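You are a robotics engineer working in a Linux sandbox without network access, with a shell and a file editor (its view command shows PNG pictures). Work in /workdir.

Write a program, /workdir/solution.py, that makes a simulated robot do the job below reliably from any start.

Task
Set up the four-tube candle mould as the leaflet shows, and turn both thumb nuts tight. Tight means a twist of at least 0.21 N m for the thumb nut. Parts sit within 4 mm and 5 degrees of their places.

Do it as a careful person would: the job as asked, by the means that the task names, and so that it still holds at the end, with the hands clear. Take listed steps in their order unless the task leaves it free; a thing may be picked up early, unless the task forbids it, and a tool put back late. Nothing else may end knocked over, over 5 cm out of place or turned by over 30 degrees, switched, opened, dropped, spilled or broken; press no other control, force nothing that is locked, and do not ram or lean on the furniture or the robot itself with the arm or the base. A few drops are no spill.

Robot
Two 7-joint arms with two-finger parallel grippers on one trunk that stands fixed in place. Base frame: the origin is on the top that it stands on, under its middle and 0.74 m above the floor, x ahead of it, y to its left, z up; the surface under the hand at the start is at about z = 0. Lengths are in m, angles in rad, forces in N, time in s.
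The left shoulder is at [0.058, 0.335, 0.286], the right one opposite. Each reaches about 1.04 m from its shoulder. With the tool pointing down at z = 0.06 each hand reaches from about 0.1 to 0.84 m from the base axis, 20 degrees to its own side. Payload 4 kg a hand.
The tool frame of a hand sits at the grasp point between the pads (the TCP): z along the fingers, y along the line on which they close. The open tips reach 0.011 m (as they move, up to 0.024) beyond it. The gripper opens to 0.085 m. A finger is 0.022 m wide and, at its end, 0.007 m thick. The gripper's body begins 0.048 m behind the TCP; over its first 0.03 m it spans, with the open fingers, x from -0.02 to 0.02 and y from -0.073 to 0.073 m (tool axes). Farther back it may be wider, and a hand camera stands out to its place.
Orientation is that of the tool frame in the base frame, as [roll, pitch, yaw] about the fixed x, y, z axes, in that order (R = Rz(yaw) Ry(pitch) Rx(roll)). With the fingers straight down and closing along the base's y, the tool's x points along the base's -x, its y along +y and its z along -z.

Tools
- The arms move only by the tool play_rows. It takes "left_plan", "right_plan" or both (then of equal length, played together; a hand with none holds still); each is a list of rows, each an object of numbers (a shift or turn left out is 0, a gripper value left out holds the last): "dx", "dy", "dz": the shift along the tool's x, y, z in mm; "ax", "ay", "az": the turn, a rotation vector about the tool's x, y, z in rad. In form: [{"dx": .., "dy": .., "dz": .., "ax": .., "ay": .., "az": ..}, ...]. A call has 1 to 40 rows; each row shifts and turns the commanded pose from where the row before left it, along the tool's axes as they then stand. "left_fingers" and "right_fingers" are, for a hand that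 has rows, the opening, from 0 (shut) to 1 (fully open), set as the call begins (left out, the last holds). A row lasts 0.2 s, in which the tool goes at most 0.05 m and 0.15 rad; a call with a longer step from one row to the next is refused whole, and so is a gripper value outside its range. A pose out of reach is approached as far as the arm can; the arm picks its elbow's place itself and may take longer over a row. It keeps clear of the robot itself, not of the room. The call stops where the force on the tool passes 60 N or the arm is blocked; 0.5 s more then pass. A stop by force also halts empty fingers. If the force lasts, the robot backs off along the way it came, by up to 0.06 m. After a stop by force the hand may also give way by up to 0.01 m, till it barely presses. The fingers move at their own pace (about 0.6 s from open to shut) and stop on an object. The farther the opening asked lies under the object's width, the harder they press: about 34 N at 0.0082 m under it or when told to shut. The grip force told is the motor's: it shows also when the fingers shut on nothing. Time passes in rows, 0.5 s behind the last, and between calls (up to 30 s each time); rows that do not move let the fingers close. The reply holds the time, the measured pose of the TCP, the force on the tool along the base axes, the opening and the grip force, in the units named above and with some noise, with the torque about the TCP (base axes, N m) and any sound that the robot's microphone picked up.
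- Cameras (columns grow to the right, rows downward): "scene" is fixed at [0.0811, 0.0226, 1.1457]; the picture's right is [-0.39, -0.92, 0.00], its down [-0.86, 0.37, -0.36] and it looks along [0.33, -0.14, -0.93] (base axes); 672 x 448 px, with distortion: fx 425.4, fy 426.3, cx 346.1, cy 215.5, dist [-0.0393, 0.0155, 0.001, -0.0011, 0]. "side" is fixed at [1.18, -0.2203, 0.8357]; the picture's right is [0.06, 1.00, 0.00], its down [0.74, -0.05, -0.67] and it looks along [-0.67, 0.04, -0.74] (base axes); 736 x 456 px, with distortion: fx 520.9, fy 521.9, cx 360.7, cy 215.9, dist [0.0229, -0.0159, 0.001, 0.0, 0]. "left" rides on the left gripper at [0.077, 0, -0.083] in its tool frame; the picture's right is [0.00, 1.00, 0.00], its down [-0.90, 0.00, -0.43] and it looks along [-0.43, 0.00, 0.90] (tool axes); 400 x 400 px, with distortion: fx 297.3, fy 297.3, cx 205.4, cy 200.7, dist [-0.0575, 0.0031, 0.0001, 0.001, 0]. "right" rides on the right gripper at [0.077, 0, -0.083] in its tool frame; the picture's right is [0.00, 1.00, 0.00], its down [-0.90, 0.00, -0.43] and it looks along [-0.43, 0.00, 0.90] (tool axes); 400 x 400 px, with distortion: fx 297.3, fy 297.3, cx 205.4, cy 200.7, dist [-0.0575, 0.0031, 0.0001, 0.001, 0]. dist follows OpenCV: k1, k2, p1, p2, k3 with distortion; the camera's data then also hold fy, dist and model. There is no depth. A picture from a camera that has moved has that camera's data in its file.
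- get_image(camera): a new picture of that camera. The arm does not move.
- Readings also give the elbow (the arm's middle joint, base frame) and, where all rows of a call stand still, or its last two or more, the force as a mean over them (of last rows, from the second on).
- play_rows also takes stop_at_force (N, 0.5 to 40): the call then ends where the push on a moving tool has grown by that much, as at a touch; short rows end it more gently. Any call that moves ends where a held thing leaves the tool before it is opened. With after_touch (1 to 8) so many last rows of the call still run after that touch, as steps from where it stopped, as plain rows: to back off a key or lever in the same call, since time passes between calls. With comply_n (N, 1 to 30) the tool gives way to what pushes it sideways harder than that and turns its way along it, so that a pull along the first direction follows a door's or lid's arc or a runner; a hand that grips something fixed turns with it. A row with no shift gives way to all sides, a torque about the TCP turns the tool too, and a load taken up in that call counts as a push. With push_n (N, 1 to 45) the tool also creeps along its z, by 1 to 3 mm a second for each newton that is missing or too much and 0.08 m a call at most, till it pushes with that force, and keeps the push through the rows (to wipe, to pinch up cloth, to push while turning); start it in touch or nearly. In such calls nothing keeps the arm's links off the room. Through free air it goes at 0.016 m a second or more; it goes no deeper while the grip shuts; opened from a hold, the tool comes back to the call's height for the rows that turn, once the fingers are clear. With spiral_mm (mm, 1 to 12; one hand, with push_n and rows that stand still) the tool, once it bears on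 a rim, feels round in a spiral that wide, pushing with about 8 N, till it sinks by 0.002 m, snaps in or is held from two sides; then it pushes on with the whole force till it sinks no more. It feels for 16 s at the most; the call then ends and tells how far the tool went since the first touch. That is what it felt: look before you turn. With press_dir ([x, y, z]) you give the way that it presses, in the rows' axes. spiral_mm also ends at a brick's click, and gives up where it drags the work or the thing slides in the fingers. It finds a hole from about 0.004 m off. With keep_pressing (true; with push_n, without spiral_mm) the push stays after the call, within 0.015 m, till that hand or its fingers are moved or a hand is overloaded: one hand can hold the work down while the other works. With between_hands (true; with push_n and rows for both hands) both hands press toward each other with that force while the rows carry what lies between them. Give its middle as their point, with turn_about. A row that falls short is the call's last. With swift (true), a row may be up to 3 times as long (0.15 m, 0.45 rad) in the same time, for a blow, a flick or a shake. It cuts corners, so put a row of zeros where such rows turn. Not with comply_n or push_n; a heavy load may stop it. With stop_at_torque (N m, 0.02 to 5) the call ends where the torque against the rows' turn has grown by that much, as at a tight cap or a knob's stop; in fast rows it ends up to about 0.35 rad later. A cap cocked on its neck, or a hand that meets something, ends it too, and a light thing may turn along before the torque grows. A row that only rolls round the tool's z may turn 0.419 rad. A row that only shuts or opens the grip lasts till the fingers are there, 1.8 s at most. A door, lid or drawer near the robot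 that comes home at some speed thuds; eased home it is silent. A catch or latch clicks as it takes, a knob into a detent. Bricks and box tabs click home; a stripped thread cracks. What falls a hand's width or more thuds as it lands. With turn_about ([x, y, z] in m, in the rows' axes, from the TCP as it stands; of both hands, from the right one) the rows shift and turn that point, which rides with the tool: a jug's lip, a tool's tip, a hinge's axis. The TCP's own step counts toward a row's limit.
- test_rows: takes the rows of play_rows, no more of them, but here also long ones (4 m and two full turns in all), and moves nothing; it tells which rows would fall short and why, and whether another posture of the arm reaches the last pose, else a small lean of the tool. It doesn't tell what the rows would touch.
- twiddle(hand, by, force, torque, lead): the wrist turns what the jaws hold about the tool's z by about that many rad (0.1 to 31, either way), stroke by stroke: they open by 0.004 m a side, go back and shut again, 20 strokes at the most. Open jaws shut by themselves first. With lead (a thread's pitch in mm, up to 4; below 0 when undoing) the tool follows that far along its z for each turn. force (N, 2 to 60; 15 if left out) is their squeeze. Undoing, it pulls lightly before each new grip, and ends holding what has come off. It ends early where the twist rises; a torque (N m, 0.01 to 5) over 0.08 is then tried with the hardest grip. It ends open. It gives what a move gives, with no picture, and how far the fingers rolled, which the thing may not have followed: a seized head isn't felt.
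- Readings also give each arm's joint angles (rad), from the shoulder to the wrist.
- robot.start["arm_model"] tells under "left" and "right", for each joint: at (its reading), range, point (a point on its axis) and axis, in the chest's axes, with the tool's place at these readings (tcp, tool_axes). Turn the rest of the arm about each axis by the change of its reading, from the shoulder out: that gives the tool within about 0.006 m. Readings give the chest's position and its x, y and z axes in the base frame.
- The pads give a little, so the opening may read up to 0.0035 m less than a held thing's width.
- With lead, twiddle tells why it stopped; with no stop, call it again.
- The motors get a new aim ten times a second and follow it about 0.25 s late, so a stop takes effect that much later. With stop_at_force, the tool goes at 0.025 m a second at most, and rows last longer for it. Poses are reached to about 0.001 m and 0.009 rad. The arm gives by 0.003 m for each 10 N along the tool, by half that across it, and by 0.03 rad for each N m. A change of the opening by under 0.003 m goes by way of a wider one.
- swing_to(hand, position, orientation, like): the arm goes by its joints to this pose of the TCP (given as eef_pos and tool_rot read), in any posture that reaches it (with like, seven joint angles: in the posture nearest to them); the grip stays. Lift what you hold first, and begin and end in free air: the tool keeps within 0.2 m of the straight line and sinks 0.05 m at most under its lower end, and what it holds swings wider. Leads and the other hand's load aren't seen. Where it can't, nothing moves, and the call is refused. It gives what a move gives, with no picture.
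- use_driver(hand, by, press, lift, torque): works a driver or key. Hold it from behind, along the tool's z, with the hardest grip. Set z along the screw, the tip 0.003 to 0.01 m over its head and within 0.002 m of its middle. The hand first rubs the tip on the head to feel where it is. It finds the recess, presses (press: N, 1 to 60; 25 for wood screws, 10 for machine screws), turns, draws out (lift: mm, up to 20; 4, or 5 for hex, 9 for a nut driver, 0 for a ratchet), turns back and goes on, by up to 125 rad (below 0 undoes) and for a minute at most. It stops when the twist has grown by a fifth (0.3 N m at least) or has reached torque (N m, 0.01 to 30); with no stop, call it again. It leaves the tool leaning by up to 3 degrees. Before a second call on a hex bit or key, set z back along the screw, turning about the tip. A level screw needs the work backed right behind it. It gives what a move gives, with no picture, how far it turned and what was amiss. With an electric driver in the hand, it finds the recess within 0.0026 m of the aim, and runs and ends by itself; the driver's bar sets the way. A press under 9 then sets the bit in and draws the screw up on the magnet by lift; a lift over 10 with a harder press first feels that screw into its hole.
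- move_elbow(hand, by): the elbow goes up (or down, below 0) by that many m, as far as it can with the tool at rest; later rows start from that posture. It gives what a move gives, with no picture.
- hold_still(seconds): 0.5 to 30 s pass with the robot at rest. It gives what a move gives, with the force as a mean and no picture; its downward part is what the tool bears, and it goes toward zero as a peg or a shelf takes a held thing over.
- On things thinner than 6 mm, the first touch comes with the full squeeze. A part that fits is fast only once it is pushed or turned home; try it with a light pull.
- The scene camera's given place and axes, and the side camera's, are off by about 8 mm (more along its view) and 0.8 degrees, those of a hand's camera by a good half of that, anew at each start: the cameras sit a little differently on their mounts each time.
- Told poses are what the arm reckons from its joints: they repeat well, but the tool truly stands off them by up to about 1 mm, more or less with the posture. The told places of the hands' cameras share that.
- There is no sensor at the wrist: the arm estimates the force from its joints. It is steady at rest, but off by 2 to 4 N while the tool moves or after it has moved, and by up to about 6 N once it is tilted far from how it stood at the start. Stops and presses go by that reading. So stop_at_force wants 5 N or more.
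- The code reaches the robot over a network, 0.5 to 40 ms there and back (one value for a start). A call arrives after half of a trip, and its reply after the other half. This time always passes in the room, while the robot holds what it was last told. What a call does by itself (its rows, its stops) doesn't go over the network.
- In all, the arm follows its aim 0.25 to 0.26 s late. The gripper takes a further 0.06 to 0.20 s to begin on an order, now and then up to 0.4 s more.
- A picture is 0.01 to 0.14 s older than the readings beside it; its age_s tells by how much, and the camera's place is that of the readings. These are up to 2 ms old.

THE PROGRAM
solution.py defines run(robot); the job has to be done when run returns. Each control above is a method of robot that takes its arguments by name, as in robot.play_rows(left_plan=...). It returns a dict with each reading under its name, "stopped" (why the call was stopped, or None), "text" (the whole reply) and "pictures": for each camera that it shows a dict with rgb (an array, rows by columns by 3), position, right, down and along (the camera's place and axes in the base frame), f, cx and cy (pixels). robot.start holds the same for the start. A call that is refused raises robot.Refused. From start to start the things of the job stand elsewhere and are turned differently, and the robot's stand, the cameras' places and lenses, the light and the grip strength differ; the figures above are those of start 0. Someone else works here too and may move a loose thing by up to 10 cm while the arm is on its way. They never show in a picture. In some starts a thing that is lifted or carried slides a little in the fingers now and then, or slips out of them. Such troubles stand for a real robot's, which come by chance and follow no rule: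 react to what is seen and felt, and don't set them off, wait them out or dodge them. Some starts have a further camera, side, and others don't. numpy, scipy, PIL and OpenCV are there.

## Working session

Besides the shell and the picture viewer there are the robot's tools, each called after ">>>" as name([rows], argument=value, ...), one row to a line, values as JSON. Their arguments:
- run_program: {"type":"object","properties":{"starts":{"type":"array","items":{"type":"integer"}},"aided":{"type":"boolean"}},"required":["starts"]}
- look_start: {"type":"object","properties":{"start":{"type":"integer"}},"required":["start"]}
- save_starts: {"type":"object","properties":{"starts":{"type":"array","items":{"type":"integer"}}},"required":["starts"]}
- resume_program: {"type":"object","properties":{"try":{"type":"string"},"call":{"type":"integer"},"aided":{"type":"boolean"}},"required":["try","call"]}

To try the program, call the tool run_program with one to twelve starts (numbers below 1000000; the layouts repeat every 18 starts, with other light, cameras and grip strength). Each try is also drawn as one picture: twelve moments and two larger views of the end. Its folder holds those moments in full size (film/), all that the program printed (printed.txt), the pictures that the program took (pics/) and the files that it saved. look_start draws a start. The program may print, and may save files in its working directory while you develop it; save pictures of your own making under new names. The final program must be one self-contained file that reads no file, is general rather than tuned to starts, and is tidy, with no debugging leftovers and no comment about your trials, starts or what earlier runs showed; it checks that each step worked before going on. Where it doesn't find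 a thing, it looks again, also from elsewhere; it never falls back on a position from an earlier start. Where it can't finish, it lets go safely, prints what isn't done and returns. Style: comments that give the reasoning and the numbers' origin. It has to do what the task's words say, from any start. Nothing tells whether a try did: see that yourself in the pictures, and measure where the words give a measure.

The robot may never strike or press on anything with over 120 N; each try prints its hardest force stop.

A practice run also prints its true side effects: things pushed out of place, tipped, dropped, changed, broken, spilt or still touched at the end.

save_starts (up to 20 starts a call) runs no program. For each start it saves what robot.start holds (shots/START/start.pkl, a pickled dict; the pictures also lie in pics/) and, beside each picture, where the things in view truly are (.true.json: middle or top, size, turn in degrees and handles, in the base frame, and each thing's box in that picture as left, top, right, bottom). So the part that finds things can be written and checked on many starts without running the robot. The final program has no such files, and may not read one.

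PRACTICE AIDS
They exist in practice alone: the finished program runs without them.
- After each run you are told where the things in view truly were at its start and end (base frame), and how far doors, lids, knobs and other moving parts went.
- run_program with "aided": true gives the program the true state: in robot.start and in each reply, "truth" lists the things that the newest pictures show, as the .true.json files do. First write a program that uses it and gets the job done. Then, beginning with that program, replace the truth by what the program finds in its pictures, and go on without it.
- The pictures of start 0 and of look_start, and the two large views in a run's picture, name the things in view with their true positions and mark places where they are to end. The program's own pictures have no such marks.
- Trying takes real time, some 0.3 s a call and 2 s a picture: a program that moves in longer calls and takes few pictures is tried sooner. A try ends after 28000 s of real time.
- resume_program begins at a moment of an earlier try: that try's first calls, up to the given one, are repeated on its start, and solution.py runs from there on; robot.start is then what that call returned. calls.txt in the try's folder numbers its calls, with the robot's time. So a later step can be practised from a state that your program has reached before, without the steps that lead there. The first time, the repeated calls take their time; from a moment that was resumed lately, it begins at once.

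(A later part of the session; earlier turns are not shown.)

```bash
cd /workdir/dev; cat src/20_things*
```

```text
HOLES = (-0.057, -0.019, 0.019, 0.057)
STUDS = (-0.118, 0.118)
BASE_TOP = 0.019
STUD_TOP = 0.164
BOARD = 0.009
PERCH = 0.023
CLEAR = 0.195
TALL = 0.29


class Thing:
    name, solids, length, round = "", [], 0.0, False
    least = 0.45

    def __init__(self, pose):
        self.pose = pose
        self.seat = None

    def bodies(self):
        return [self.pose(solid) for solid in self.solids]

    def lowest(self):
        return min(body[:, 2].min() for body in self.bodies())

    def highest(self):
        return max(body[:, 2].max() for body in self.bodies())

    def middle(self):
        return self.pose(UP * self.length / 2)

    def marks(self, view, pose):
        return self.edges(view, pose)

    def refit(self, views, others, sideways, heights=(0.0, 0.0), tilt=0.0, yaw=0.05):
        if not views:
            return False
        solids = [body for other in others if other is not self for body in other.bodies()
                  if body[:, 2].max() > self.lowest() + 0.004]
        step = 1.8 * norm(self.middle() - views[0].camera.pos) / views[0].lens[0, 0]
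        shifts = box((-sideways, sideways), (-sideways, sideways), np.divide(heights, 2), step) * [1, 1, 2]
        ranges = np.array([sideways, sideways, heights[1] - heights[0]]) + 1e-6
        scores = support(views, self.marks, self.pose, solids, shifts) - 0.06 * ((shifts / ranges) ** 2).sum(1)
        yaw = 0.0 if self.round and self.pose.tilt < 0.3 else yaw
        reaches = (5, 4, 3, 2, 1.5) if tilt or yaw else (1.5, 1.5, 1.0)
        pose = fit(views, self.edges, self.pose, [*ranges / 4, tilt, tilt, yaw], reaches, solids,
                   self.length / 2, shifts[scores.argmax()])
        self.score = support(views, self.marks, pose, solids)[0]
        seen = self.score > min(self.least, Thing.least)
        if seen:
            self.pose = pose
        return seen


def slabs(view, colour, z, length, width):
    return [pose for long, wide, area, pose in view.patches(colour, z)
            if -0.04 < long - length < 0.07 and abs(wide - width) < 0.03 and area > 0.5 * length * width]


class Base(Thing):
    name = "mould base"
    solids = [box((-0.14, 0.14), (-0.04, 0.04), (0, BASE_TOP), 0.0065)] + [drum(0.004, BASE_TOP, STUD_TOP, x) for x in STUDS]

    def marks(self, view, pose):
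        return [(view.outline(pose, self.solids[0]), "greener")]

    def edges(self, view, pose):
        return self.marks(view, pose) + [(circle(0.0053, BASE_TOP, x, 16), "darker") for x in HOLES]


class Mouths(Thing):
    name = "row of tubes"
    solids = [circle(0.012, 0.143, x) for x in HOLES]

    def edges(self, view, pose):
        return [(mouth, "darker") for mouth in self.solids]


class Stud(Thing):
    name = "stud"
    solids = [np.vstack([drum(0.004, 0.142, STUD_TOP - 0.001), circle(0.003, STUD_TOP)])]

    def edges(self, view, pose):
        return [(view.outline(pose, self.solids[0]), "any")]


class Part(Thing):
    round, reversible = True, False
    leans = (0.2, 0.3, 0.4, 0.5)
    under = -0.002
    sway = 0.0
    slide = 0.032
    high = 0.006
    play = 0.0013
    push = 7
    target = None

    def skin(self):
        return self.pose(self.solids[0] * [0.7, 0.7, 1])

    def tint(self, views):
        return min(1.0, 5 * max(view.sample(self.colour, view.project(self.skin())).mean() for view in views))

    def fill(self, views):
        return np.median([view.sample(self.colour, view.project(self.spine())) for view in views], 0).mean()

    def spine(self):
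        return self.pose(UP * np.linspace(0.008, self.length - 0.004, 20)[:, None])

    def sits(self, seat):
        offset = self.pose.pos - seat.pos
        return norm(offset[:2]) < 0.0035 and -0.012 < offset[2] < min(self.high, 0.006) and self.pose.tilt < 0.07

    def refit_held(self, view):
        held = self.pose
        if self.slide and self.refit([view], [], 0.0, (-self.slide, 0.002)) and norm(self.pose.pos - held.pos) < 0.002:
            self.pose = held
        return self.refit([view], [], 0.003, tilt=self.sway)

    def facing(self, views, side, least):
        return [view for view in views if side * unit(view.camera.pos - self.pose.pos) @ self.pose.axis > least]

    def silhouette(self, view):
        return view.shadow(self.bodies())

    def excludes(self, other):
        near = np.linalg.norm(self.spine()[:, None] - other.spine(), axis=2) < 0.015
        return (near[:2, :2].any() or near.any(1).mean() > 0.4) and (type(other) is type(self) or not other.seat)

    def upright(self):
        return self.pose.tilt < 0.5

    def ways(self):
        if self.upright():
            for lean, spin in product(self.leans, self.spins()):
                yield self.pose, self.pose.rot @ attitude(spin, lean), UP * self.grip, 5 * abs(lean - self.leans[0])
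            return
        ends = [self.pose, self.pose @ Pose(UP * self.length, turn([np.pi, 0, 0]))][:1 + self.reversible]
        for pose, sense, lean, roll in product(ends, (1, -1), (0, 0.3, -0.3, 0.6, -0.6), self.spins()):
            rot = turn(pose.axis * roll) @ attitude(heading(pose.axis * sense), lean)
            if abs(rot[2, 1]) < 0.4 and rot[2, 2] < -0.7:
                for height in self.waists:
                    yield pose, rot, UP * height, 6 * abs(rot[2, 1]) + 3 * abs(lean) + 30 * abs(height - self.waists[0])

    def jaws(self, grip):
        return self.width, self.opening

    def grips(self):
        floor = self.lowest() - self.under
        for pose, rot, spot, dislike in self.ways():
            tool = Pose(pose(spot) - rot[:, 2] * PAD, rot)
            tips = min(tool(body)[:, 2].min() for gap in self.jaws(pose.inverse() @ tool) for body in fingers(gap))
            yield pose, pose.inverse() @ tool.shifted(UP * max(0.0, floor - tips)), dislike

    def second_grips(self, grip):
        rots = [attitude(heading(grip.rot[:, 1] * side), self.leans[0]) for side in (1, -1)]
        return [Pose(UP * self.grip - rot[:, 2] * PAD, rot) for rot in rots]

    def counter_grips(self, grip):
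        hand = grip(np.vstack(halves(hand_boxes(self.jaws(grip)[0] + 0.014), 0.008)))
        return (other for other in self.second_grips(grip) if clearance(other, self.width + 0.03, hand) > 0.005)

    @classmethod
    def fallen(cls, survey):
        return []

    @classmethod
    def along(cls, bar):
        return bar @ Pose([-cls.length / 2, 0, 0], turn([0, np.pi / 2, 0]))

    def spins(self):
        count = 16 if self.round else 2
        return np.arange(count) * 2 * np.pi / count


class Pin(Part):
    name, colour, length, width, opening = "wick pin", "brass", 0.144, 0.0032, 0.02
    seats = [Pose([x, 0, 0.009]) for x in HOLES]
    grip, waists, entry = 0.113, (0.05, 0.065, 0.08), 0.024
    slide, high = 0.0, 0.005
    plug = np.vstack([drum(0.0141, 0.010, 0.014), circle(0.0095, 0.026)])
    solids = [plug, drum(0.0016, 0.026, 0.144), drum(0.004, 0, 0.01)]

    @property
    def least(self):
        return Thing.least if self.pose.tilt < 0.15 else 0.35

    def edges(self, view, pose):
        if pose.tilt < 0.15:
            return [(view.outline(pose, self.plug), "any")]
        names = ("brassier", "thinner") if norm(view.camera.pos - pose.pos) > 0.22 else ("any", "any")
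        return [(view.outline(pose, solid), name) for solid, name in zip(self.solids, names)]

    @staticmethod
    def ridges(views, plug, axes):
        contrasts = []
        for view in views:
            pixels = view.project(plug + axes[:, None] * np.linspace(0.03, 0.12, 15)[:, None])
            across = unit(pixels[:, -1:] - pixels[:, :1])[..., ::-1] * [-2.5, 2.5]
            left, right = [view.sample("any", pixels) - view.sample("any", pixels + side) for side in (across, -across)]
            contrast = np.sqrt(np.clip((left * right).sum(2), 0, 0.3 ** 2))
            contrasts.append((contrast * view.shows(pixels)).mean(1))
        return np.prod(contrasts, 0) ** (1 / len(views))

    @classmethod
    def guesses(cls, survey):
        height = np.linspace(1, -0.35, 8000)
        azimuth = np.arange(len(height)) * np.pi * (3 - np.sqrt(5))
        axes = np.column_stack([*(np.sqrt(1 - height ** 2) * [np.cos(azimuth), np.sin(azimuth)]), height])
        for spot in survey.spots(survey.ring(survey.plans("brass", 0.024).mean(0), 0, 0.013), 0.22):
            plug = survey.middle_of("brass", at(spot, 0.024), 0.02)
            contrast = cls.ridges(survey.views, plug, axes)
            axis = axes[contrast.argmax()]
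            if axis[2] > 0.99 or contrast.max() < max(0.1, 1.5 * contrast[height > 0.998].max()):
                axis = UP
            yield Pose(plug - axis * 0.016, onto(UP, axis))


class Tube(Part):
    name, colour, length, width, opening = "tube", "grey", 0.12, 0.027, 0.044
    seats = [Pose([x, 0, 0.023]) for x in HOLES]
    grip, waists, entry = 0.091, (0.05, 0.032, 0.015), 0.045
    solids = [drum(0.0135, 0, 0.12)]
    reversible, play = True, 0.003

    def skin(self):
        return self.pose(circle(0.0128, 0.12))

    def tint(self, views):
        return super().tint(views) if self.pose.tilt < 0.6 else self.fill(views)

    def edges(self, view, pose):
        if pose.tilt > 0.6:
            return [(view.outline(pose, self.solids[0] * [0.8, 0.8, 1] + pose.rot[2] * 0.005), "hue")]
        if unit(view.camera.pos - pose(UP * 0.12)) @ pose.axis < 0.55:
            return [(view.outline(pose, self.solids[0]), "any")]
        return [(circle(0.012, 0.12), "darker")]

    @classmethod
    def guesses(cls, survey, level=BOARD / 2):
        mouths = [survey.ring(plan, 0.012, 0.0145) - survey.ring(plan, 0.005, 0.0105)
                  for plan in survey.plans("lighter", 0.12 + level)]
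        return [Pose(at(spot, level)) for spot in survey.spots(np.min(mouths, 0), 0.5)]

    @classmethod
    def fallen(cls, survey):
        return chain(cls.guesses(survey, PERCH), map(cls.along, survey.bars("greyer", 0.011, 0.12)))


class Spacer(Part):
    name, colour, length, width, opening = "spacer sleeve", "black", 0.117, 0.019, 0.038
    seats = [Pose([x, 0, BASE_TOP]) for x in STUDS]
    grip, waists, entry = 0.091, (0.05, 0.032, 0.015), STUD_TOP + 0.008
    solids = [drum(0.0095, 0, 0.117)]
    leans = (0.2, 0.0, 0.35, -0.2, 0.5)
    reversible, sway, play, high, least = True, 0.02, 0.002, 0.012, 0.5
    tint = Part.fill

    def edges(self, view, pose):
        bore = [(circle(0.0052, 0.117), "darker")] if norm(view.camera.pos - pose(UP * 0.2)) < 0.08 else []
        return [(view.outline(pose, self.solids[0]), "darker")] + bore

    @classmethod
    def guesses(cls, survey, level=BOARD / 2):
        column = np.min([survey.plans("black", level + z) for z in (0.02, 0.06, 0.105)], (0, 1))
        return [Pose(at(spot, level)) for spot in survey.spots(survey.ring(column, 0, 0.008), 0.5)]

    @classmethod
    def fallen(cls, survey):
        return chain(cls.guesses(survey, PERCH), map(cls.along, survey.bars("black", 0.0095, 0.117)))


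class Plate(Part):
    name, colour, length, width, opening = "top plate", "red", 0.018, 0.052, 0.072
    seats = [Pose([0, 0, 0.136])]
    entry = STUD_TOP + 0.01
    solids = [solid[(abs(solid[:, :2]) > [0.075, 0.025]).any(1)] for solid in (
        box((-0.135, 0.135), (-0.026, 0.026), (0, 0.006), 0.01), box((-0.08, 0.08), (-0.026, 0.026), (0, 0.018), 0.01))]
    leans = (0.0, 0.08, -0.08, 0.18, -0.18, 0.3, -0.3)
    round, target, under, high, play, push = False, Mouths, 0.004, 0.0035, 0.0008, 12

    def edges(self, view, pose):
        eye = pose.inverse()(view.camera.pos)
        facing, edges = unit(eye)[2], []
        for x in HOLES if abs(facing) > 0.4 else ():
            rim = circle(0.0148, 0, x)[::int(np.sign(facing))]
            rim[:, 2] = 0.006 * (((eye - rim) * (rim - [x, 0, 0]))[:, :2].sum(1) * facing > 0)
            edges.append((rim, "unred"))
        slab, pan = [view.outline(pose, solid) for solid in self.solids]
        outline = stretches(slab, abs(slab[:, 0]) > 0.095)
        if abs(facing) < 0.6:
            outline += stretches(pan, abs(pan[:, 0]) < 0.075)
        return edges + [(stretch, "redder") for stretch in outline]

    def walls(self, views, z):
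        shifts = ticks(-0.006, 0.006, 0.001)[:, None] * self.pose.rot[:, 0]
        walls = [self.pose(np.linspace((x, -0.02, z), (x, 0.02, z), 12)) for x in (-0.0785, 0.0785)]
        sums = [view.agreement(wall, "any", shifts, 0) for view, wall in product(views, walls)]
        return [total.max() / 12 for total, count in sums if count.min() == 12]

    def tint(self, views):
        for z, side in ((0.0, -1), (0.018, 1)):
            walls = self.walls(self.facing(views, side, 0.5), z)
            if walls and (np.median(walls) > 0.62) != (side > 0):
                return 0.0
        return 1.0

    def excludes(self, other):
        return isinstance(other, Plate)

    def refit_held(self, view):
        return self.refit([view], [], 0.005, (-0.012, 0.006), 0.02, 0.0)

    def silhouette(self, view):
        return cv2.dilate((view.maps["red"] > 0.5).astype(np.uint8), np.ones((5, 5), np.uint8))

    def jaws(self, grip):
        return super().jaws(grip) if abs(grip.rot[1, 1]) > 0.7 else (0.018, 0.031)

    def ways(self):
        spots = ([0, 0, 0], [0, -0.021, 0.009], [0, 0, 0.005], [0, 0.021, 0.009])
        for face, spin, lean, x in product(range(4), range(4), self.leans, (0.0, 0.038, -0.038)):
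            rot = self.pose.rot @ turn([face * np.pi / 2, 0, 0]) @ attitude(spin * np.pi / 2, lean)
            if rot[2, 2] < -0.7 and not (spin % 2 and (face % 2 or abs(lean) > 0.1)):
                yield self.pose, rot, np.add(spots[face], [x, 0, 0]), 5 * abs(lean) + 100 * abs(x) + 6 * (spin % 2)

    def second_grips(self, grip):
        return [Pose([x, 0, PAD], attitude(spin)) for x, spin in product((0.0, 0.015, -0.015), self.spins())]

    @classmethod
    def guesses(cls, survey):
        for view in survey.views:
            yield from (pose.shifted(-UP * 0.006) for pose in slabs(view, "red", 0.025, 0.27, 0.052))

    @classmethod
    def fallen(cls, survey):
        for bar, roll in product(survey.bars("red", 0.026, 0.27, (0.012, 0.045, 0.09, 0.16), 1), range(8)):
            yield bar @ Pose(np.zeros(3), turn([0.11 + roll * np.pi / 4, 0, 0])) @ Pose(-UP * 0.006)


class Nut(Part):
    name, colour, length, width, opening = "thumb nut", "brass", 0.015, 0.03, 0.046
    seats = [Pose([x, 0, 0.1495]) for x in STUDS]
    grip, waists, entry = 0.010, (0.010,), STUD_TOP + 0.008
    solids = [np.vstack([drum(0.0146, 0.005, 0.015), circle(0.009, 0)])]
    leans = (0.0, -0.2, 0.2, -0.35, 0.35, -0.5, 0.5, -0.65)
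    target, slide, turned = Stud, 0.012, 0.0

    def edges(self, view, pose):
        eye = pose.inverse()(view.camera.pos)
        raised, between_pads = pose.pos[2] > 0.1, norm(eye) < 0.14
        edges = [(view.outline(pose, self.solids[0]), "brassier" if raised and not between_pads else "any")]
        if unit(eye)[2] > 0.3 and (between_pads or not raised):
            edges.append((circle(0.0044, 0.015), "unyellow" if raised else "darker"))
        if unit(eye)[2] < -0.3:
            edges.append((circle(0.0044, 0)[::-1], "darker"))
        return edges

    @classmethod
    def guesses(cls, survey):
        for spot in survey.spots(survey.ring(survey.plans("brass", 0.016).mean(0), 0.006, 0.014), 0.22):
            yield Pose(at(spot, BOARD / 2))

    def faces_agree(self, views):
        for z, side in ((0.0, -1), (0.015, 1)):
            total, count = sum((view.agreement(self.pose(circle(0.009, z)), "any", np.zeros((1, 3)), 0)[:, 0]
                                for view in self.facing(views, side, 0.3)), np.zeros(2))
            if count > 20 and (total / count > 0.16) != (side < 0):
                return False
        return True

    @staticmethod
    def attitudes(middle):
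        rings = [circle(np.sin(tilt), np.cos(tilt), n=count) for tilt, count in ((0.6, 5), (np.pi / 2, 8), (2.5, 5))]
        for axis in np.vstack([UP, *rings, [0.001, 0, -1]]):
            yield Pose(middle - axis * 0.009, onto(UP, axis))

    @classmethod
    def fallen(cls, survey):
        for z in (0.016, 0.15):
            for spot in survey.spots(survey.ring(survey.plans("brass", z).min(0), 0, 0.014), 0.15):
                yield from cls.attitudes(survey.middle_of("brass", at(spot, z), 0.022))


class Peg(Thing):
    solids = [drum(0.012, 0, 0.014)]
```

```bash
cd /workdir/dev; cat src/30_arm*
```

```text
FULL_GAP = 0.085
PAD = 0.015


def hand_boxes(gap):
    tip, y = np.interp(gap, [0, 0.025, 0.051, FULL_GAP], [0.024, 0.0234, 0.0202, 0.011]), gap / 2
    return np.array([[(-0.011, 0.011), (y, y + 0.008), (tip - 0.06, tip)],
                     [(-0.011, 0.011), (y, y + 0.015), (tip - 0.06, tip - 0.017)],
                     [(-0.02, 0.018), (y, y + 0.045), (-0.075, tip - 0.047)],
                     [(-0.025, 0.025), (0, 0.073), (-0.08, -0.046)],
                     [(0.02, 0.105), (0, 0.035), (-0.13, -0.066)],
                     [(-0.052, 0.052), (0, 0.06), (-0.36, -0.078)]])


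def halves(boxes, step=1.0):
    return [box(*sides, step) * [1, mirror, 1] for sides in boxes for mirror in (1, -1)]


def fingers(gap):
    return halves(hand_boxes(gap)[:3])


PAD_EDGES = [(np.linspace(*ends, 8) * [1, side, 1])[::side] for side in (1, -1) for ends in (
    ((0.011, 0.0443, -0.013), (0.011, 0.0443, 0.009)),
    ((0.008, 0.04275, 0.0113), (-0.008, 0.04275, 0.0113)),
    ((-0.011, 0.04275, 0.009), (-0.011, 0.04275, -0.013)))]
HAND_BULK = np.vstack(halves(hand_boxes(FULL_GAP)[3:] + [-0.015, 0.015], 0.04))


def clearance(tool, gap, cloud):
    local = tool.inverse()(cloud)
    local[:, 1] = abs(local[:, 1])
    local = local[(abs(local[:, 0] - 0.025) < 0.09) & (local[:, 1] < 0.1) & (local[:, 2] < 0.035)][:, None]
    boxes = hand_boxes(gap)
    outside = np.maximum(np.maximum(boxes[..., 0] - local, local - boxes[..., 1]), 0)
    return np.linalg.norm(outside, axis=2).min(initial=0.01)


class Arm:
    NEAR, FAR = 0.255, 0.712

    def __init__(self, robot, name, space):
        self.robot, self.name, self.space = robot, name, space
        model = robot.start["arm_model"][name]
        chest = Pose(robot.start["chest position"], np.array(robot.start["chest axes"]).T)
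        self.zero, self.limits = np.array(model["at"]), np.array(model["range"])
        self.points, self.axes = chest(model["point"]), np.array(model["axis"]) @ chest.rot.T
        self.home = chest @ Pose(model["tcp"], np.array(model["tool_axes"]).T)
        stretched, points, axes = self.forward(np.zeros(7))
        self.stretched, self.sense = stretched.rot, np.sign(axes.sum(1))
        self.shoulder = at(points[0], points[1][2])
        self.upper, self.fore = norm(points[3] - points[1]), norm(points[5] - points[3])
        self.hand = norm(stretched.pos - points[5])
        self.mount = np.zeros(6)
        self.part, self.hold, self.width = None, None, 0.0
        self.failed = []
        self.read(robot.start)
        self.aim = self.tool
        self.lens = self.tool.inverse() @ View(robot.start["pictures"][name]).told

    def forward(self, q):
        moved, points, axes = Pose(np.zeros(3)), [], []
        for axis, point, angle in zip(self.axes, self.points, q - self.zero):
            points.append(moved(point))
            axes.append(moved.rot @ axis)
            step = turn(axis * angle)
            moved = moved @ Pose(point - step @ point, step)
        return moved @ self.home, np.array(points), np.array(axes)

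    def wrist(self, tool):
        return tool.pos - self.hand * tool.axis - self.shoulder

    def reaches(self, tool):
        return self.NEAR - 0.001 < norm(self.wrist(tool)) < self.FAR + 0.001

    def within_reach(self, tool):
        wrist = self.wrist(tool)
        radius = norm(wrist[:2])
        least, most = [np.sqrt(max(span ** 2 - wrist[2] ** 2, 0.01)) for span in (self.NEAR, self.FAR)]
        return tool.shifted(unit(at(wrist, 0)) * (np.clip(radius, least, most) - radius))

    def inverse(self, tool):
        wrist = self.wrist(tool)
        span = norm(wrist)
        cos = (span ** 2 - self.upper ** 2 - self.fore ** 2) / (2 * self.upper * self.fore)
        if abs(cos) > 0.97:
            return None
        bend = np.arccos(cos)
        lift = np.arccos(wrist[2] / span) - np.arcsin(self.fore * np.sin(bend) / span)
        swivel = np.interp(heading(wrist), [0.0, 0.8], [0.5, -0.3]) if self.name == "right" else 0.0
        q = np.array([heading(wrist), lift, -swivel, bend, 0, 0, 0]) * self.sense
        free = [0, 1, 3]
        for _ in range(5):
            straight, points, axes = self.forward(q)
            miss = self.shoulder + wrist - points[5]
            if norm(miss) < 0.001:
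                break
            jacobian = np.cross(axes[free], points[5] - points[free]).T
            q[free] += np.clip(np.linalg.lstsq(jacobian, miss, rcond=1e-3)[0], -0.4, 0.4)
        else:
            return None
        rest = self.stretched @ straight.rot.T @ tool.rot @ self.stretched.T
        a, b = np.arctan2(rest[1, 2], rest[0, 2]), np.arccos(np.clip(rest[2, 2], -1, 1))
        c = np.arctan2(rest[2, 1], -rest[2, 0])
        if abs(a) > 2.0:
            a, b, c = wrap(a + np.pi), -b, wrap(c + np.pi)
        q[4:] = np.array([a, b, c]) * self.sense[4:]
        return q if ((q > self.limits[:, 0] + 0.04) & (q < self.limits[:, 1] - 0.04)).all() else None

    def strain(self, tool):
        q = self.inverse(tool) if self.reaches(tool) else None
        if q is None or max(abs(q[4]), abs(q[6])) > 2.75:
            return np.inf
        cost = 0.2 * q[6] ** 2 + 0.2 * q[4] ** 2
        bulk = tool(HAND_BULK)
        for column, top in ((self.shoulder, 0.3), (self.shoulder * [1, -1, 1], 0.6)):
            room = np.linalg.norm(bulk[bulk[:, 2] < top, :2] - column[:2], axis=1).min(initial=1.0)
            cost += (max(0.0, 0.11 - room) / 0.02) ** 2
        cost += 3 * sum(apart(tool.pos, other.pos) < 0.05 and norm(tool.rot - other.rot) < 0.5 for other in self.failed)
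        if self.name == "right":
            cost += 20 * max(0.0, -0.2 - q[0]) + 20 * max(0.0, 0.15 - q[1])
        else:
            cost += (max(0.0, -0.15 - tool(-UP * self.hand)[1]) / 0.02) ** 2
        return cost

    def vantage(self, target, distance, twist=0.0, side=0.0, out=0.0):
        bearing = heading(target - self.shoulder)
        options = []
        for slant in np.linspace(-0.7, 0.7, 15):
            tip = turn(about_z(bearing) @ [side, -slant, 0])
            rot = tip @ attitude(bearing + twist, 0.35)
            tool = Pose(target + tip[:, 2] * distance - rot @ self.lens.pos, rot)
            tool = tool.shifted(tip[:, 2] * max(0.0, TALL - tool.pos[2]) / tip[2, 2])
            cramped = 20 * max(0.0, 0.25 - norm(self.wrist(tool)[:2]))
            options.append((self.strain(tool) + cramped + 5 * (slant - out) ** 2, tool, slant))
        return min(options, key=lambda option: option[0])

    def vantages(self, target):
        first, last = [self.vantage(target, 0.44, side=side) for side in (-0.24, 0.24)]
        others = [self.vantage(target, 0.44, out=first[2] + change) for change in (-0.4, 0.4)]
        return first, min(others, key=lambda option: option[0] - 5 * abs(option[2] - first[2])), last

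    def read(self, reply):
        rot = Rotation.from_euler("xyz", reply[self.name + "_tool_rot"]).as_matrix()
        self.tool = Pose(reply[self.name + "_eef_pos"], rot)
        self.q = np.array(reply[self.name + "_joint angles"])
        self.gap = reply[self.name + "_finger_gap"]

    def command(self, control, aim, **arguments):
        try:
            reply = getattr(self.robot, control)(**arguments)
        except self.robot.Refused as refusal:
            raise Refusal(f"the {self.name} arm refused a move ({refusal})") from refusal
        self.read(reply)
        self.aim = self.tool if reply["stopped"] or aim is None else aim
        if self.part:
            self.part.pose = self.tool @ self.hold
            if self.gap < max(0.0015, self.width - 0.0045) or self.gap > self.width + 0.004:
                name, self.part = self.part.name, None
                raise Trouble(f"the {name} is not between the fingers")
        return reply

    def follow(self, path, step=0.03, still=0, gap=None, **options):
        rows, aim = [], self.aim
        for target in path:
            shift, spin = target.pos - aim.pos, turn_of(aim.rot.T @ target.rot)
            count = int(np.ceil(max(norm(shift) / step, norm(spin) / 0.12, 1)))
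            for i in range(count):
                local = shift @ aim.rot @ turn(spin * i / count) * 1000
                rows.append(dict(zip(("dx", "dy", "dz", "ax", "ay", "az"), (np.append(local, spin) / count).tolist())))
            aim = target
        options[self.name + "_plan"] = rows + [{"dz": 0.0}] * still
        if gap is not None:
            options[self.name + "_fingers"] = float(np.clip(gap / FULL_GAP, 0, 1))
        return self.command("play_rows", None if "push_n" in options else aim, **options)["stopped"]

    def move(self, path, **options):
        stopped = self.follow(path, **options)
        if stopped:
            raise Trouble(f"the {self.name} arm was stopped ({stopped})")

    def feel(self, tool, force=7):
        return self.follow([tool], step=0.005, stop_at_force=force)

    def set_gap(self, gap):
        self.follow([], still=3, gap=gap)

    def plumb(self, tool, **options):
        count = int(abs(tool.pos[2] - self.aim.pos[2]) / 0.027) + 2
        self.move([self.within_reach(tool.at_height(z))
                   for z in np.linspace(self.aim.pos[2], tool.pos[2], count)], **options)

    def above(self, tool, level=CLEAR):
        bodies = halves(hand_boxes(0.0))
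        if self.part:
            bodies += [self.hold(solid) for solid in self.part.solids]
        lowest = min(tool(body)[:, 2].min() for body in bodies)
        return tool.shifted(UP * max(0.0, level - lowest, 0.36 - tool(-UP * self.hand)[2]))

    def rise(self, level=CLEAR):
        top = self.above(self.aim, level)
        if top.pos[2] > self.aim.pos[2] + 0.003:
            self.plumb(top)

    def swing(self, tool, like=None, halvings=2):
        like = self.inverse(tool) if like is None else like
        if like is None:
            raise Trouble(f"a pose is out of the {self.name} arm's reach")
        try:
            stopped = self.command("swing_to", tool, hand=self.name, position=tool.pos.tolist(), like=like.tolist(),
                                   orientation=Rotation.from_matrix(tool.rot).as_euler("xyz").tolist())["stopped"]
        except Refusal:
            if not halvings:
                self.failed.append(tool)
                raise
            half = (self.q + like) / 2
            between = Pose((self.aim.pos + tool.pos) / 2, self.forward(half)[0].rot)
            self.swing(self.within_reach(self.above(between, TALL)), half, halvings - 1)
            return self.swing(tool, like, halvings - 1)
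        if stopped:
            raise Trouble(f"the {self.name} arm was stopped ({stopped})")

    def travel(self, tool):
        lane = np.linspace(at(self.aim.pos, 0), at(tool.pos, 0), 12)[:, None] + circle(0.04, CLEAR, n=8)
        level = TALL if self.space.doubt(lane.reshape(-1, 3)) or self.aim.axis[2] > -0.6 else CLEAR
        self.rise(level)
        self.swing(self.within_reach(self.above(tool, level)))
        if self.aim.pos[2] > self.above(tool).pos[2] + 0.003:
            self.plumb(self.above(tool))

    def park(self):
        bearing, radius = (-0.22, 0.53) if self.name == "right" else (0.7, 0.34)
        rest = Pose(at(self.shoulder, 0.36) + about_z(bearing)[:, 0] * radius, attitude(bearing))
        if norm(rest.pos - self.tool.pos) < 0.01:
            return
        if self.q[1] * self.sense[1] < 0 and abs(self.q[2]) > 1.0:
            spin = self.q[0] * self.sense[0]
            between = np.array([spin, 0, wrap(bearing - spin), 1.55, 0, 1.59, self.q[6] * self.sense[6]]) * self.sense
            self.swing(self.forward(between)[0], between)
        self.travel(rest)

    def look(self):
        view = View(self.robot.get_image(camera=self.name)["pictures"][self.name])
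        view.tool, view.told = self.tool, self.tool @ self.lens
        view.remount(self.mount)
        view.covered = view.shadow([self.tool(body) for body in fingers(self.gap)])
        return view

    def take(self, part, grip):
        self.set_gap(0.0)
        miss = self.tool.inverse()((part.pose @ grip).pos)
        self.part, self.hold, self.width = part, Pose(miss * [1, 0, 1]) @ grip.inverse(), part.jaws(grip)[0]
        self.follow([], still=1)

    def release(self):
        self.part = None
        self.set_gap(self.gap + 0.014)
```

```bash
cd /workdir/dev; sed -n 1,300p src/40_job*
```

```text
STEPS = (Pin, Tube, Spacer, Plate, Nut)
AHEAD = (0.47, 0.0)
MEETING = np.array([0.42, 0.0, 0.41])
BACK = Pose(-UP * 0.1)
PITCH = 0.00125
RUN = 38.0
HOPS = np.vstack([np.zeros((2, 3)), circle(1, 0, n=6), circle(2, 0, n=10)])


def from_above(grip):
    return grip.axis[2] < -0.75


class Job:
    def __init__(self, robot):
        self.robot = robot
        self.space = Space()
        self.arms = [Arm(robot, name, self.space) for name in ("left", "right")]
        self.base = None
        self.parts, self.pegs = [], []
        self.leads, self.letdowns = [], []
        self.ground = None
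        self.origins = {}
        self.tight = set()

    def things(self):
        return [self.base] + self.parts + self.pegs

    def vacant(self, kind):
        return [seat for seat in kind.seats if all(part.seat is not seat for part in self.parts)]

    def other(self, arm):
        return self.arms[arm is self.arms[0]]

    def use(self, arm):
        if arm is not self.arm:
            self.arm.park()
            self.arm = arm
        return arm

    def overview(self):
        for arm in self.arms[::-1]:
            arm.park()
        cameras = [name for name in ("scene", "side") if name in self.robot.start["pictures"]]
        views = [View(self.robot.get_image(camera=name)["pictures"][name]) for name in cameras]
        for view in views:
            self.space.carve(view)
        return views

    def in_range(self, place):
        return place[0] > 0.05 and apart(place, AHEAD) < 0.55

    def table_places(self):
        cells = self.space.cells[::12, ::12, 0][self.space.free[::12, ::12, 0]]
        return sorted(filter(self.in_range, cells), key=lambda cell: apart(cell, AHEAD))

    def view_from(self, arm, tool):
        self.use(arm).travel(tool)
        if arm.gap < 0.08:
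            arm.set_gap(FULL_GAP)
        view = arm.look()
        self.space.carve(view)
        return view

    def views_of(self, place):
        options = {arm: arm.vantages(at(place, 0.02)) for arm in self.arms}
        costs = {arm: sum(cost for cost, _, _ in options[arm]) + 1.5 * (arm is not self.arm) for arm in self.arms}
        arm = min(costs, key=costs.get)
        try:
            return [self.view_from(arm, tool) for _, tool, _ in options[arm] if costs[arm] < 15]
        except Trouble:
            return []

    def spot_base(self):
        for place in [None] + self.table_places():
            for view in self.overview() if place is None else self.views_of(place):
                for pose in slabs(view, "green", 0.015, 0.28, 0.08):
                    if self.in_range(pose.pos):
                        return pose.at_height(0)
        raise Trouble("the mould base is nowhere to be seen")

    def calibrate(self, arm):
        arm.mount, views = np.zeros(6), []
        for distance, twist, side, out, aside in ((0.45, 0, 0, 0, 0), (0.37, 1.4, 0.2, 0, 0.07),
                                                  (0.36, 0, -0.2, -0.35, -0.09), (0.37, -1.4, 0, 0, 0),
                                                  (0.35, 0, 0, 0.2, 0.09)):
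            across = about_z(heading(self.base.pose.pos - arm.shoulder) + twist)[:, 1]
            target = self.base.pose(UP * BASE_TOP) + across * aside
            views.append(self.view_from(arm, arm.vantage(target, distance, twist, side, out)[1]))
            if len(views) == 1:
                self.base.pose = (slabs(views[0], "green", 0.017, 0.28, 0.08) or [self.spot_base()])[0].at_height(0)
        studs = self.base.bodies()[1:]
        pose = fit(views, self.base.edges, self.base.pose, [0.01, 0.01, 0.0005, 0, 0, 0.05] + [0.005] * 3 + [0.01] * 3,
                   (18, 14, 10, 7, 5, 3, 2, 1.5), studs, mount=arm.mount)
        if support(views, self.base.edges, pose, studs)[0] < 0.7:
            raise Trouble(f"the {arm.name} hand's pictures of the base do not agree")
        self.base.pose = pose.at_height(0)

    def place_base(self, pose):
        self.base.pose = pose
        for part in self.parts:
            if part.seat:
                part.pose = pose @ part.seat

    def track_base(self, views):
        known = self.base.pose
        seen = (pose for view in views for pose in slabs(view, "green", 0.017, 0.28, 0.08))
        for guess in chain([known], seen):
            self.place_base(Pose(at(guess.pos, 0), about_z(wrap(guess.yaw - known.yaw, np.pi)) @ known.rot))
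            found = self.base.refit(views, self.parts, 0.003 if guess is known else 0.02)
            self.place_base(self.base.pose if found else known)
            if found:
                return True
        return False

    def survey(self, place):
        views = self.views_of(place)
        if not views:
            return
        if apart(place, self.base.pose.pos) < 0.2:
            self.track_base(views)
        survey = self.ground = Survey(views, place)
        self.parts = [part for part in self.parts if part.seat or not survey.covers(part.middle())]
        wanted = [kind for kind in STEPS if self.vacant(kind)]
        guesses = [kind(self.base.pose @ seat) for kind in wanted[:1] for seat in self.vacant(kind)]
        guesses += [kind(pose) for kind in wanted for pose in kind.guesses(survey)]
        guesses += [kind(pose) for kind in wanted[:1] for pose in kind.fallen(survey)]
        seen = [part for part in guesses if survey.covers(part.middle()) and self.confirm(part, views)]
        for part in sorted(seen, key=lambda part: (isinstance(part, Pin), -part.score)):
            if not any(part.excludes(other) for other in self.parts):
                self.parts.append(part)
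                part.seat = next((seat for seat in self.vacant(type(part)) if part.sits(self.base.pose @ seat)), None)

    def confirm(self, part, views):
        others = [other for other in self.parts if apart(other.middle(), part.middle()) > 0.02]
        if not part.refit(views, others, 0.006, (-0.01, 0.009), 0.2 * (part.pose.tilt > 0.1)):
            return False
        doubt = self.space.doubt(part.middle() + circle(0.03, 0, n=8))
        part.score *= part.tint(views)
        sunk = -part.lowest()
        for level in (0.0, BOARD):
            if abs(max(-sunk, 0.0) - level) < 0.0035:
                part.pose = part.pose.shifted(UP * (level + sunk))
        return (doubt < 0.7 and part.score > part.least + 0.3 * doubt and sunk < 0.006 + 0.006 * (part.pose.tilt > 0.5)
                and part.lowest() < (STUD_TOP + 0.01 if self.on_base(part.middle()) else 0.035))

    def on_base(self, point):
        x, y, _ = abs(self.base.pose.inverse()(point))
        return x < 0.15 and y < 0.05

    def hints(self, views):
        places, around = [], circle(0.03, 0.02, n=8)
        for colour, least, most in (("blue", 0.15, 0.36), ("red", 0.035, 0.32), ("brass", 0.015, 0.07)):
            spots = [pose.pos for view in views for length, width, area, pose in view.patches(colour, 0.015)
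                     if least < width and length < most and area > 0.4 * length * width]
            for spot in sorted(filter(self.in_range, spots), key=lambda spot: apart(spot, self.arm.shoulder)):
                if self.space.doubt(spot + around) < 0.4 and all(apart(spot, place) > 0.17 for place in places):
                    places.append(spot)
        return places

    def search(self):
        while self.leads:
            yield self.leads.pop(0)
        yield from self.hints(self.overview())
        yield self.base.pose.pos
        yield from self.table_places()

    def find(self, kind):
        def rank(part):
            failures = sum(apart(part.middle(), place) < 0.02 for place in self.letdowns)
            return failures // 2, not self.on_base(part.middle()), not part.upright(), apart(part.pose.pos, self.base.pose.pos)

        places = self.search()
        while self.vacant(kind):
            best = min((part for part in self.parts if isinstance(part, kind) and not part.seat), key=rank, default=None)
            place = None if best and not rank(best)[0] else next(places, None)
            if place is None:
                return best
            self.survey(place)

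    def effort(self, arm, tool, gap, cloud):
        if not (arm.reaches(tool) and arm.reaches(tool.shifted(UP * 0.035))):
            return np.inf
        bulk = tool(HAND_BULK)
        room = clearance(tool, gap, cloud) if bulk[:, 2].min() > -0.005 else 0.0
        if room < 0.001:
            return np.inf
        strain = max(arm.strain(tool), arm.strain(arm.within_reach(tool.at_height(0.32))))
        return strain + (max(0.0, 0.007 - room) / 0.002) ** 2 + 200 * self.space.doubt(bulk)

    def cloud(self, part):
        return np.vstack([body for thing in self.things() if thing is not part for body in thing.bodies()])

    def plan_put(self, arm, part, grip, goals):
        options, cloud = [(np.inf, None)], self.cloud(part)
        for place, spin in product(goals, part.spins()):
            goal = place @ Pose(np.zeros(3), about_z(spin))
            tool = goal @ grip
            top = tool.shifted(UP * (CLEAR + 0.005 - goal.pos[2]))
            if (goal.tilt < 0.1 or not spin) and (arm.reaches(top) or not self.on_base(goal.pos)):
                options.append((self.effort(arm, tool, part.jaws(grip)[0] + 0.014, cloud), goal))
        return min(options, key=lambda option: option[0])

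    def picks(self, part):
        around, picks = np.vstack([self.cloud(part)] + part.bodies()), []
        for (pose, grip, dislike), arm in product(part.grips(), self.arms):
            tool = pose @ grip
            top = tool.shifted(UP * (CLEAR - part.pose.pos[2]))
            cost = self.effort(arm, tool, part.jaws(grip)[1], around) + 30 * apart(arm.within_reach(top).pos, top.pos)
            picks.append((cost + dislike + 0.5 * (arm is not self.arm), arm, pose, grip))
        return sorted((pick for pick in picks if pick[0] < 40), key=lambda pick: pick[0])

    def plan(self, part, place):
        least, best, tried = np.inf, None, set()
        for cost, arm, pose, grip in self.picks(part):
            key = (arm, *np.round([grip.rot[2, 0] * 20, grip.rot[2, 2] * 20, grip.pos[2] * 100]))
            if cost < least and not (part.round and key in tried):
                tried.add(key)
                putter, last = (arm, grip) if from_above(grip) else (self.other(arm), next(part.counter_grips(grip), None))
                cost += min(self.plan_put(putter, part, last, [place])[0], 40) if last else np.inf
                if cost < least:
                    least, best = cost, (arm, pose, grip)
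        if not best:
            raise Trouble(f"the {part.name} cannot be taken as it lies")
        return best

    def examine(self, nut):
        picks, views = self.picks(nut), []
        for _, arm, pose, grip in picks:
            tool = (pose @ grip).shifted(UP * 0.035)
            fresh = all(norm((tool @ arm.lens).pos - view.camera.pos) > 0.1 for view in views)
            if arm is picks[0][1] and fresh and len(views) < 3:
                self.use(arm).travel(tool)
                arm.set_gap(nut.opening)
                arm.plumb(tool)
                views.append(arm.look())
        rivals = [Nut(pose) for pose in chain([nut.pose], nut.attitudes(nut.pose(UP * 0.009)))]
        for rival in rivals:
            rival.least = 0.3
        rivals = [rival for rival in rivals if self.confirm(rival, views) and rival.faces_agree(views)]
        if not rivals:
            raise Trouble("it is not clear how the thumb nut lies")
        nut.pose = max(rivals, key=lambda rival: rival.score).pose

    def fetch(self, arm, part, grip):
        opening = part.jaws(grip)[1]
        self.use(arm).travel(part.pose @ grip)
        arm.set_gap(opening)
        for _ in range(2):
            known = part.pose
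            seen = part.refit([arm.look()], [other for other in self.parts if not other.seat], 0.005)
            part.pose = part.pose.shifted(known.axis * (known.axis @ (known.pos - part.pose.pos)))
            tool = part.pose @ grip
            tips = min(tool(body)[:, 2].min() for body in fingers(opening))
            arm.plumb(tool.shifted(UP * (part.highest() + 0.012 - tips)))
        if not seen:
            raise Trouble(f"the {part.name} is not where it was seen")
        if arm.feel(tool):
            if arm.tool.pos[2] > tool.pos[2] + 0.008:
                raise Trouble(f"the fingers met something over the {part.name}")
            arm.move([arm.aim.shifted(UP * 0.002)])
        if part.pose.tilt < 0.1 and part.length > 0.1 and 0.005 < part.lowest() < 0.015 and not self.on_base(part.middle()):
            self.pegs.append(Peg(Pose(at(part.pose.pos, BOARD))))
        self.origins.setdefault(type(part), []).append(part.pose)
        arm.take(part, grip)
        arm.plumb(arm.aim.shifted(UP * 0.025), step=0.008)
        arm.rise()

    def check_hold(self, view):
        arm, part = self.arm, self.arm.part
        seen = part.refit_held(view)
        arm.hold = arm.tool.inverse() @ part.pose
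        return seen

    def take_aim(self, seat):
        view, part = self.arm.look(), self.arm.part
        if not part.target and not self.track_base([view]):
            raise Trouble("the base is not where it was seen")
        seen = self.check_hold(view)
        if part.target:
            expected = (self.base.pose @ seat).at_height(0)
            target = part.target(expected)
            view.covered |= part.silhouette(view)
            if target.refit([view], [], 0.006, yaw=0.0):
                self.place_base(self.base.pose.shifted(target.pose.pos - expected.pos))
            elif view.shows(view.project(np.vstack(target.bodies()))).mean() > 0.4:
                raise Trouble(f"there is no {target.name} under the {part.name}")
        return seen

    def insert(self, arm, part, seat):
        def over(height, aside=0.0):
            return (self.base.pose @ seat.shifted(aside)).at_height(height) @ arm.hold.inverse()

        if isinstance(part, Pin):
            sides = [np.array([0, y, 0]) for y in (-0.007, 0.007)]
            aside = max(sides, key=lambda side: clearance(over(BASE_TOP, side), part.width, self.cloud(part)))
            arm.travel(over(CLEAR, aside))
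```

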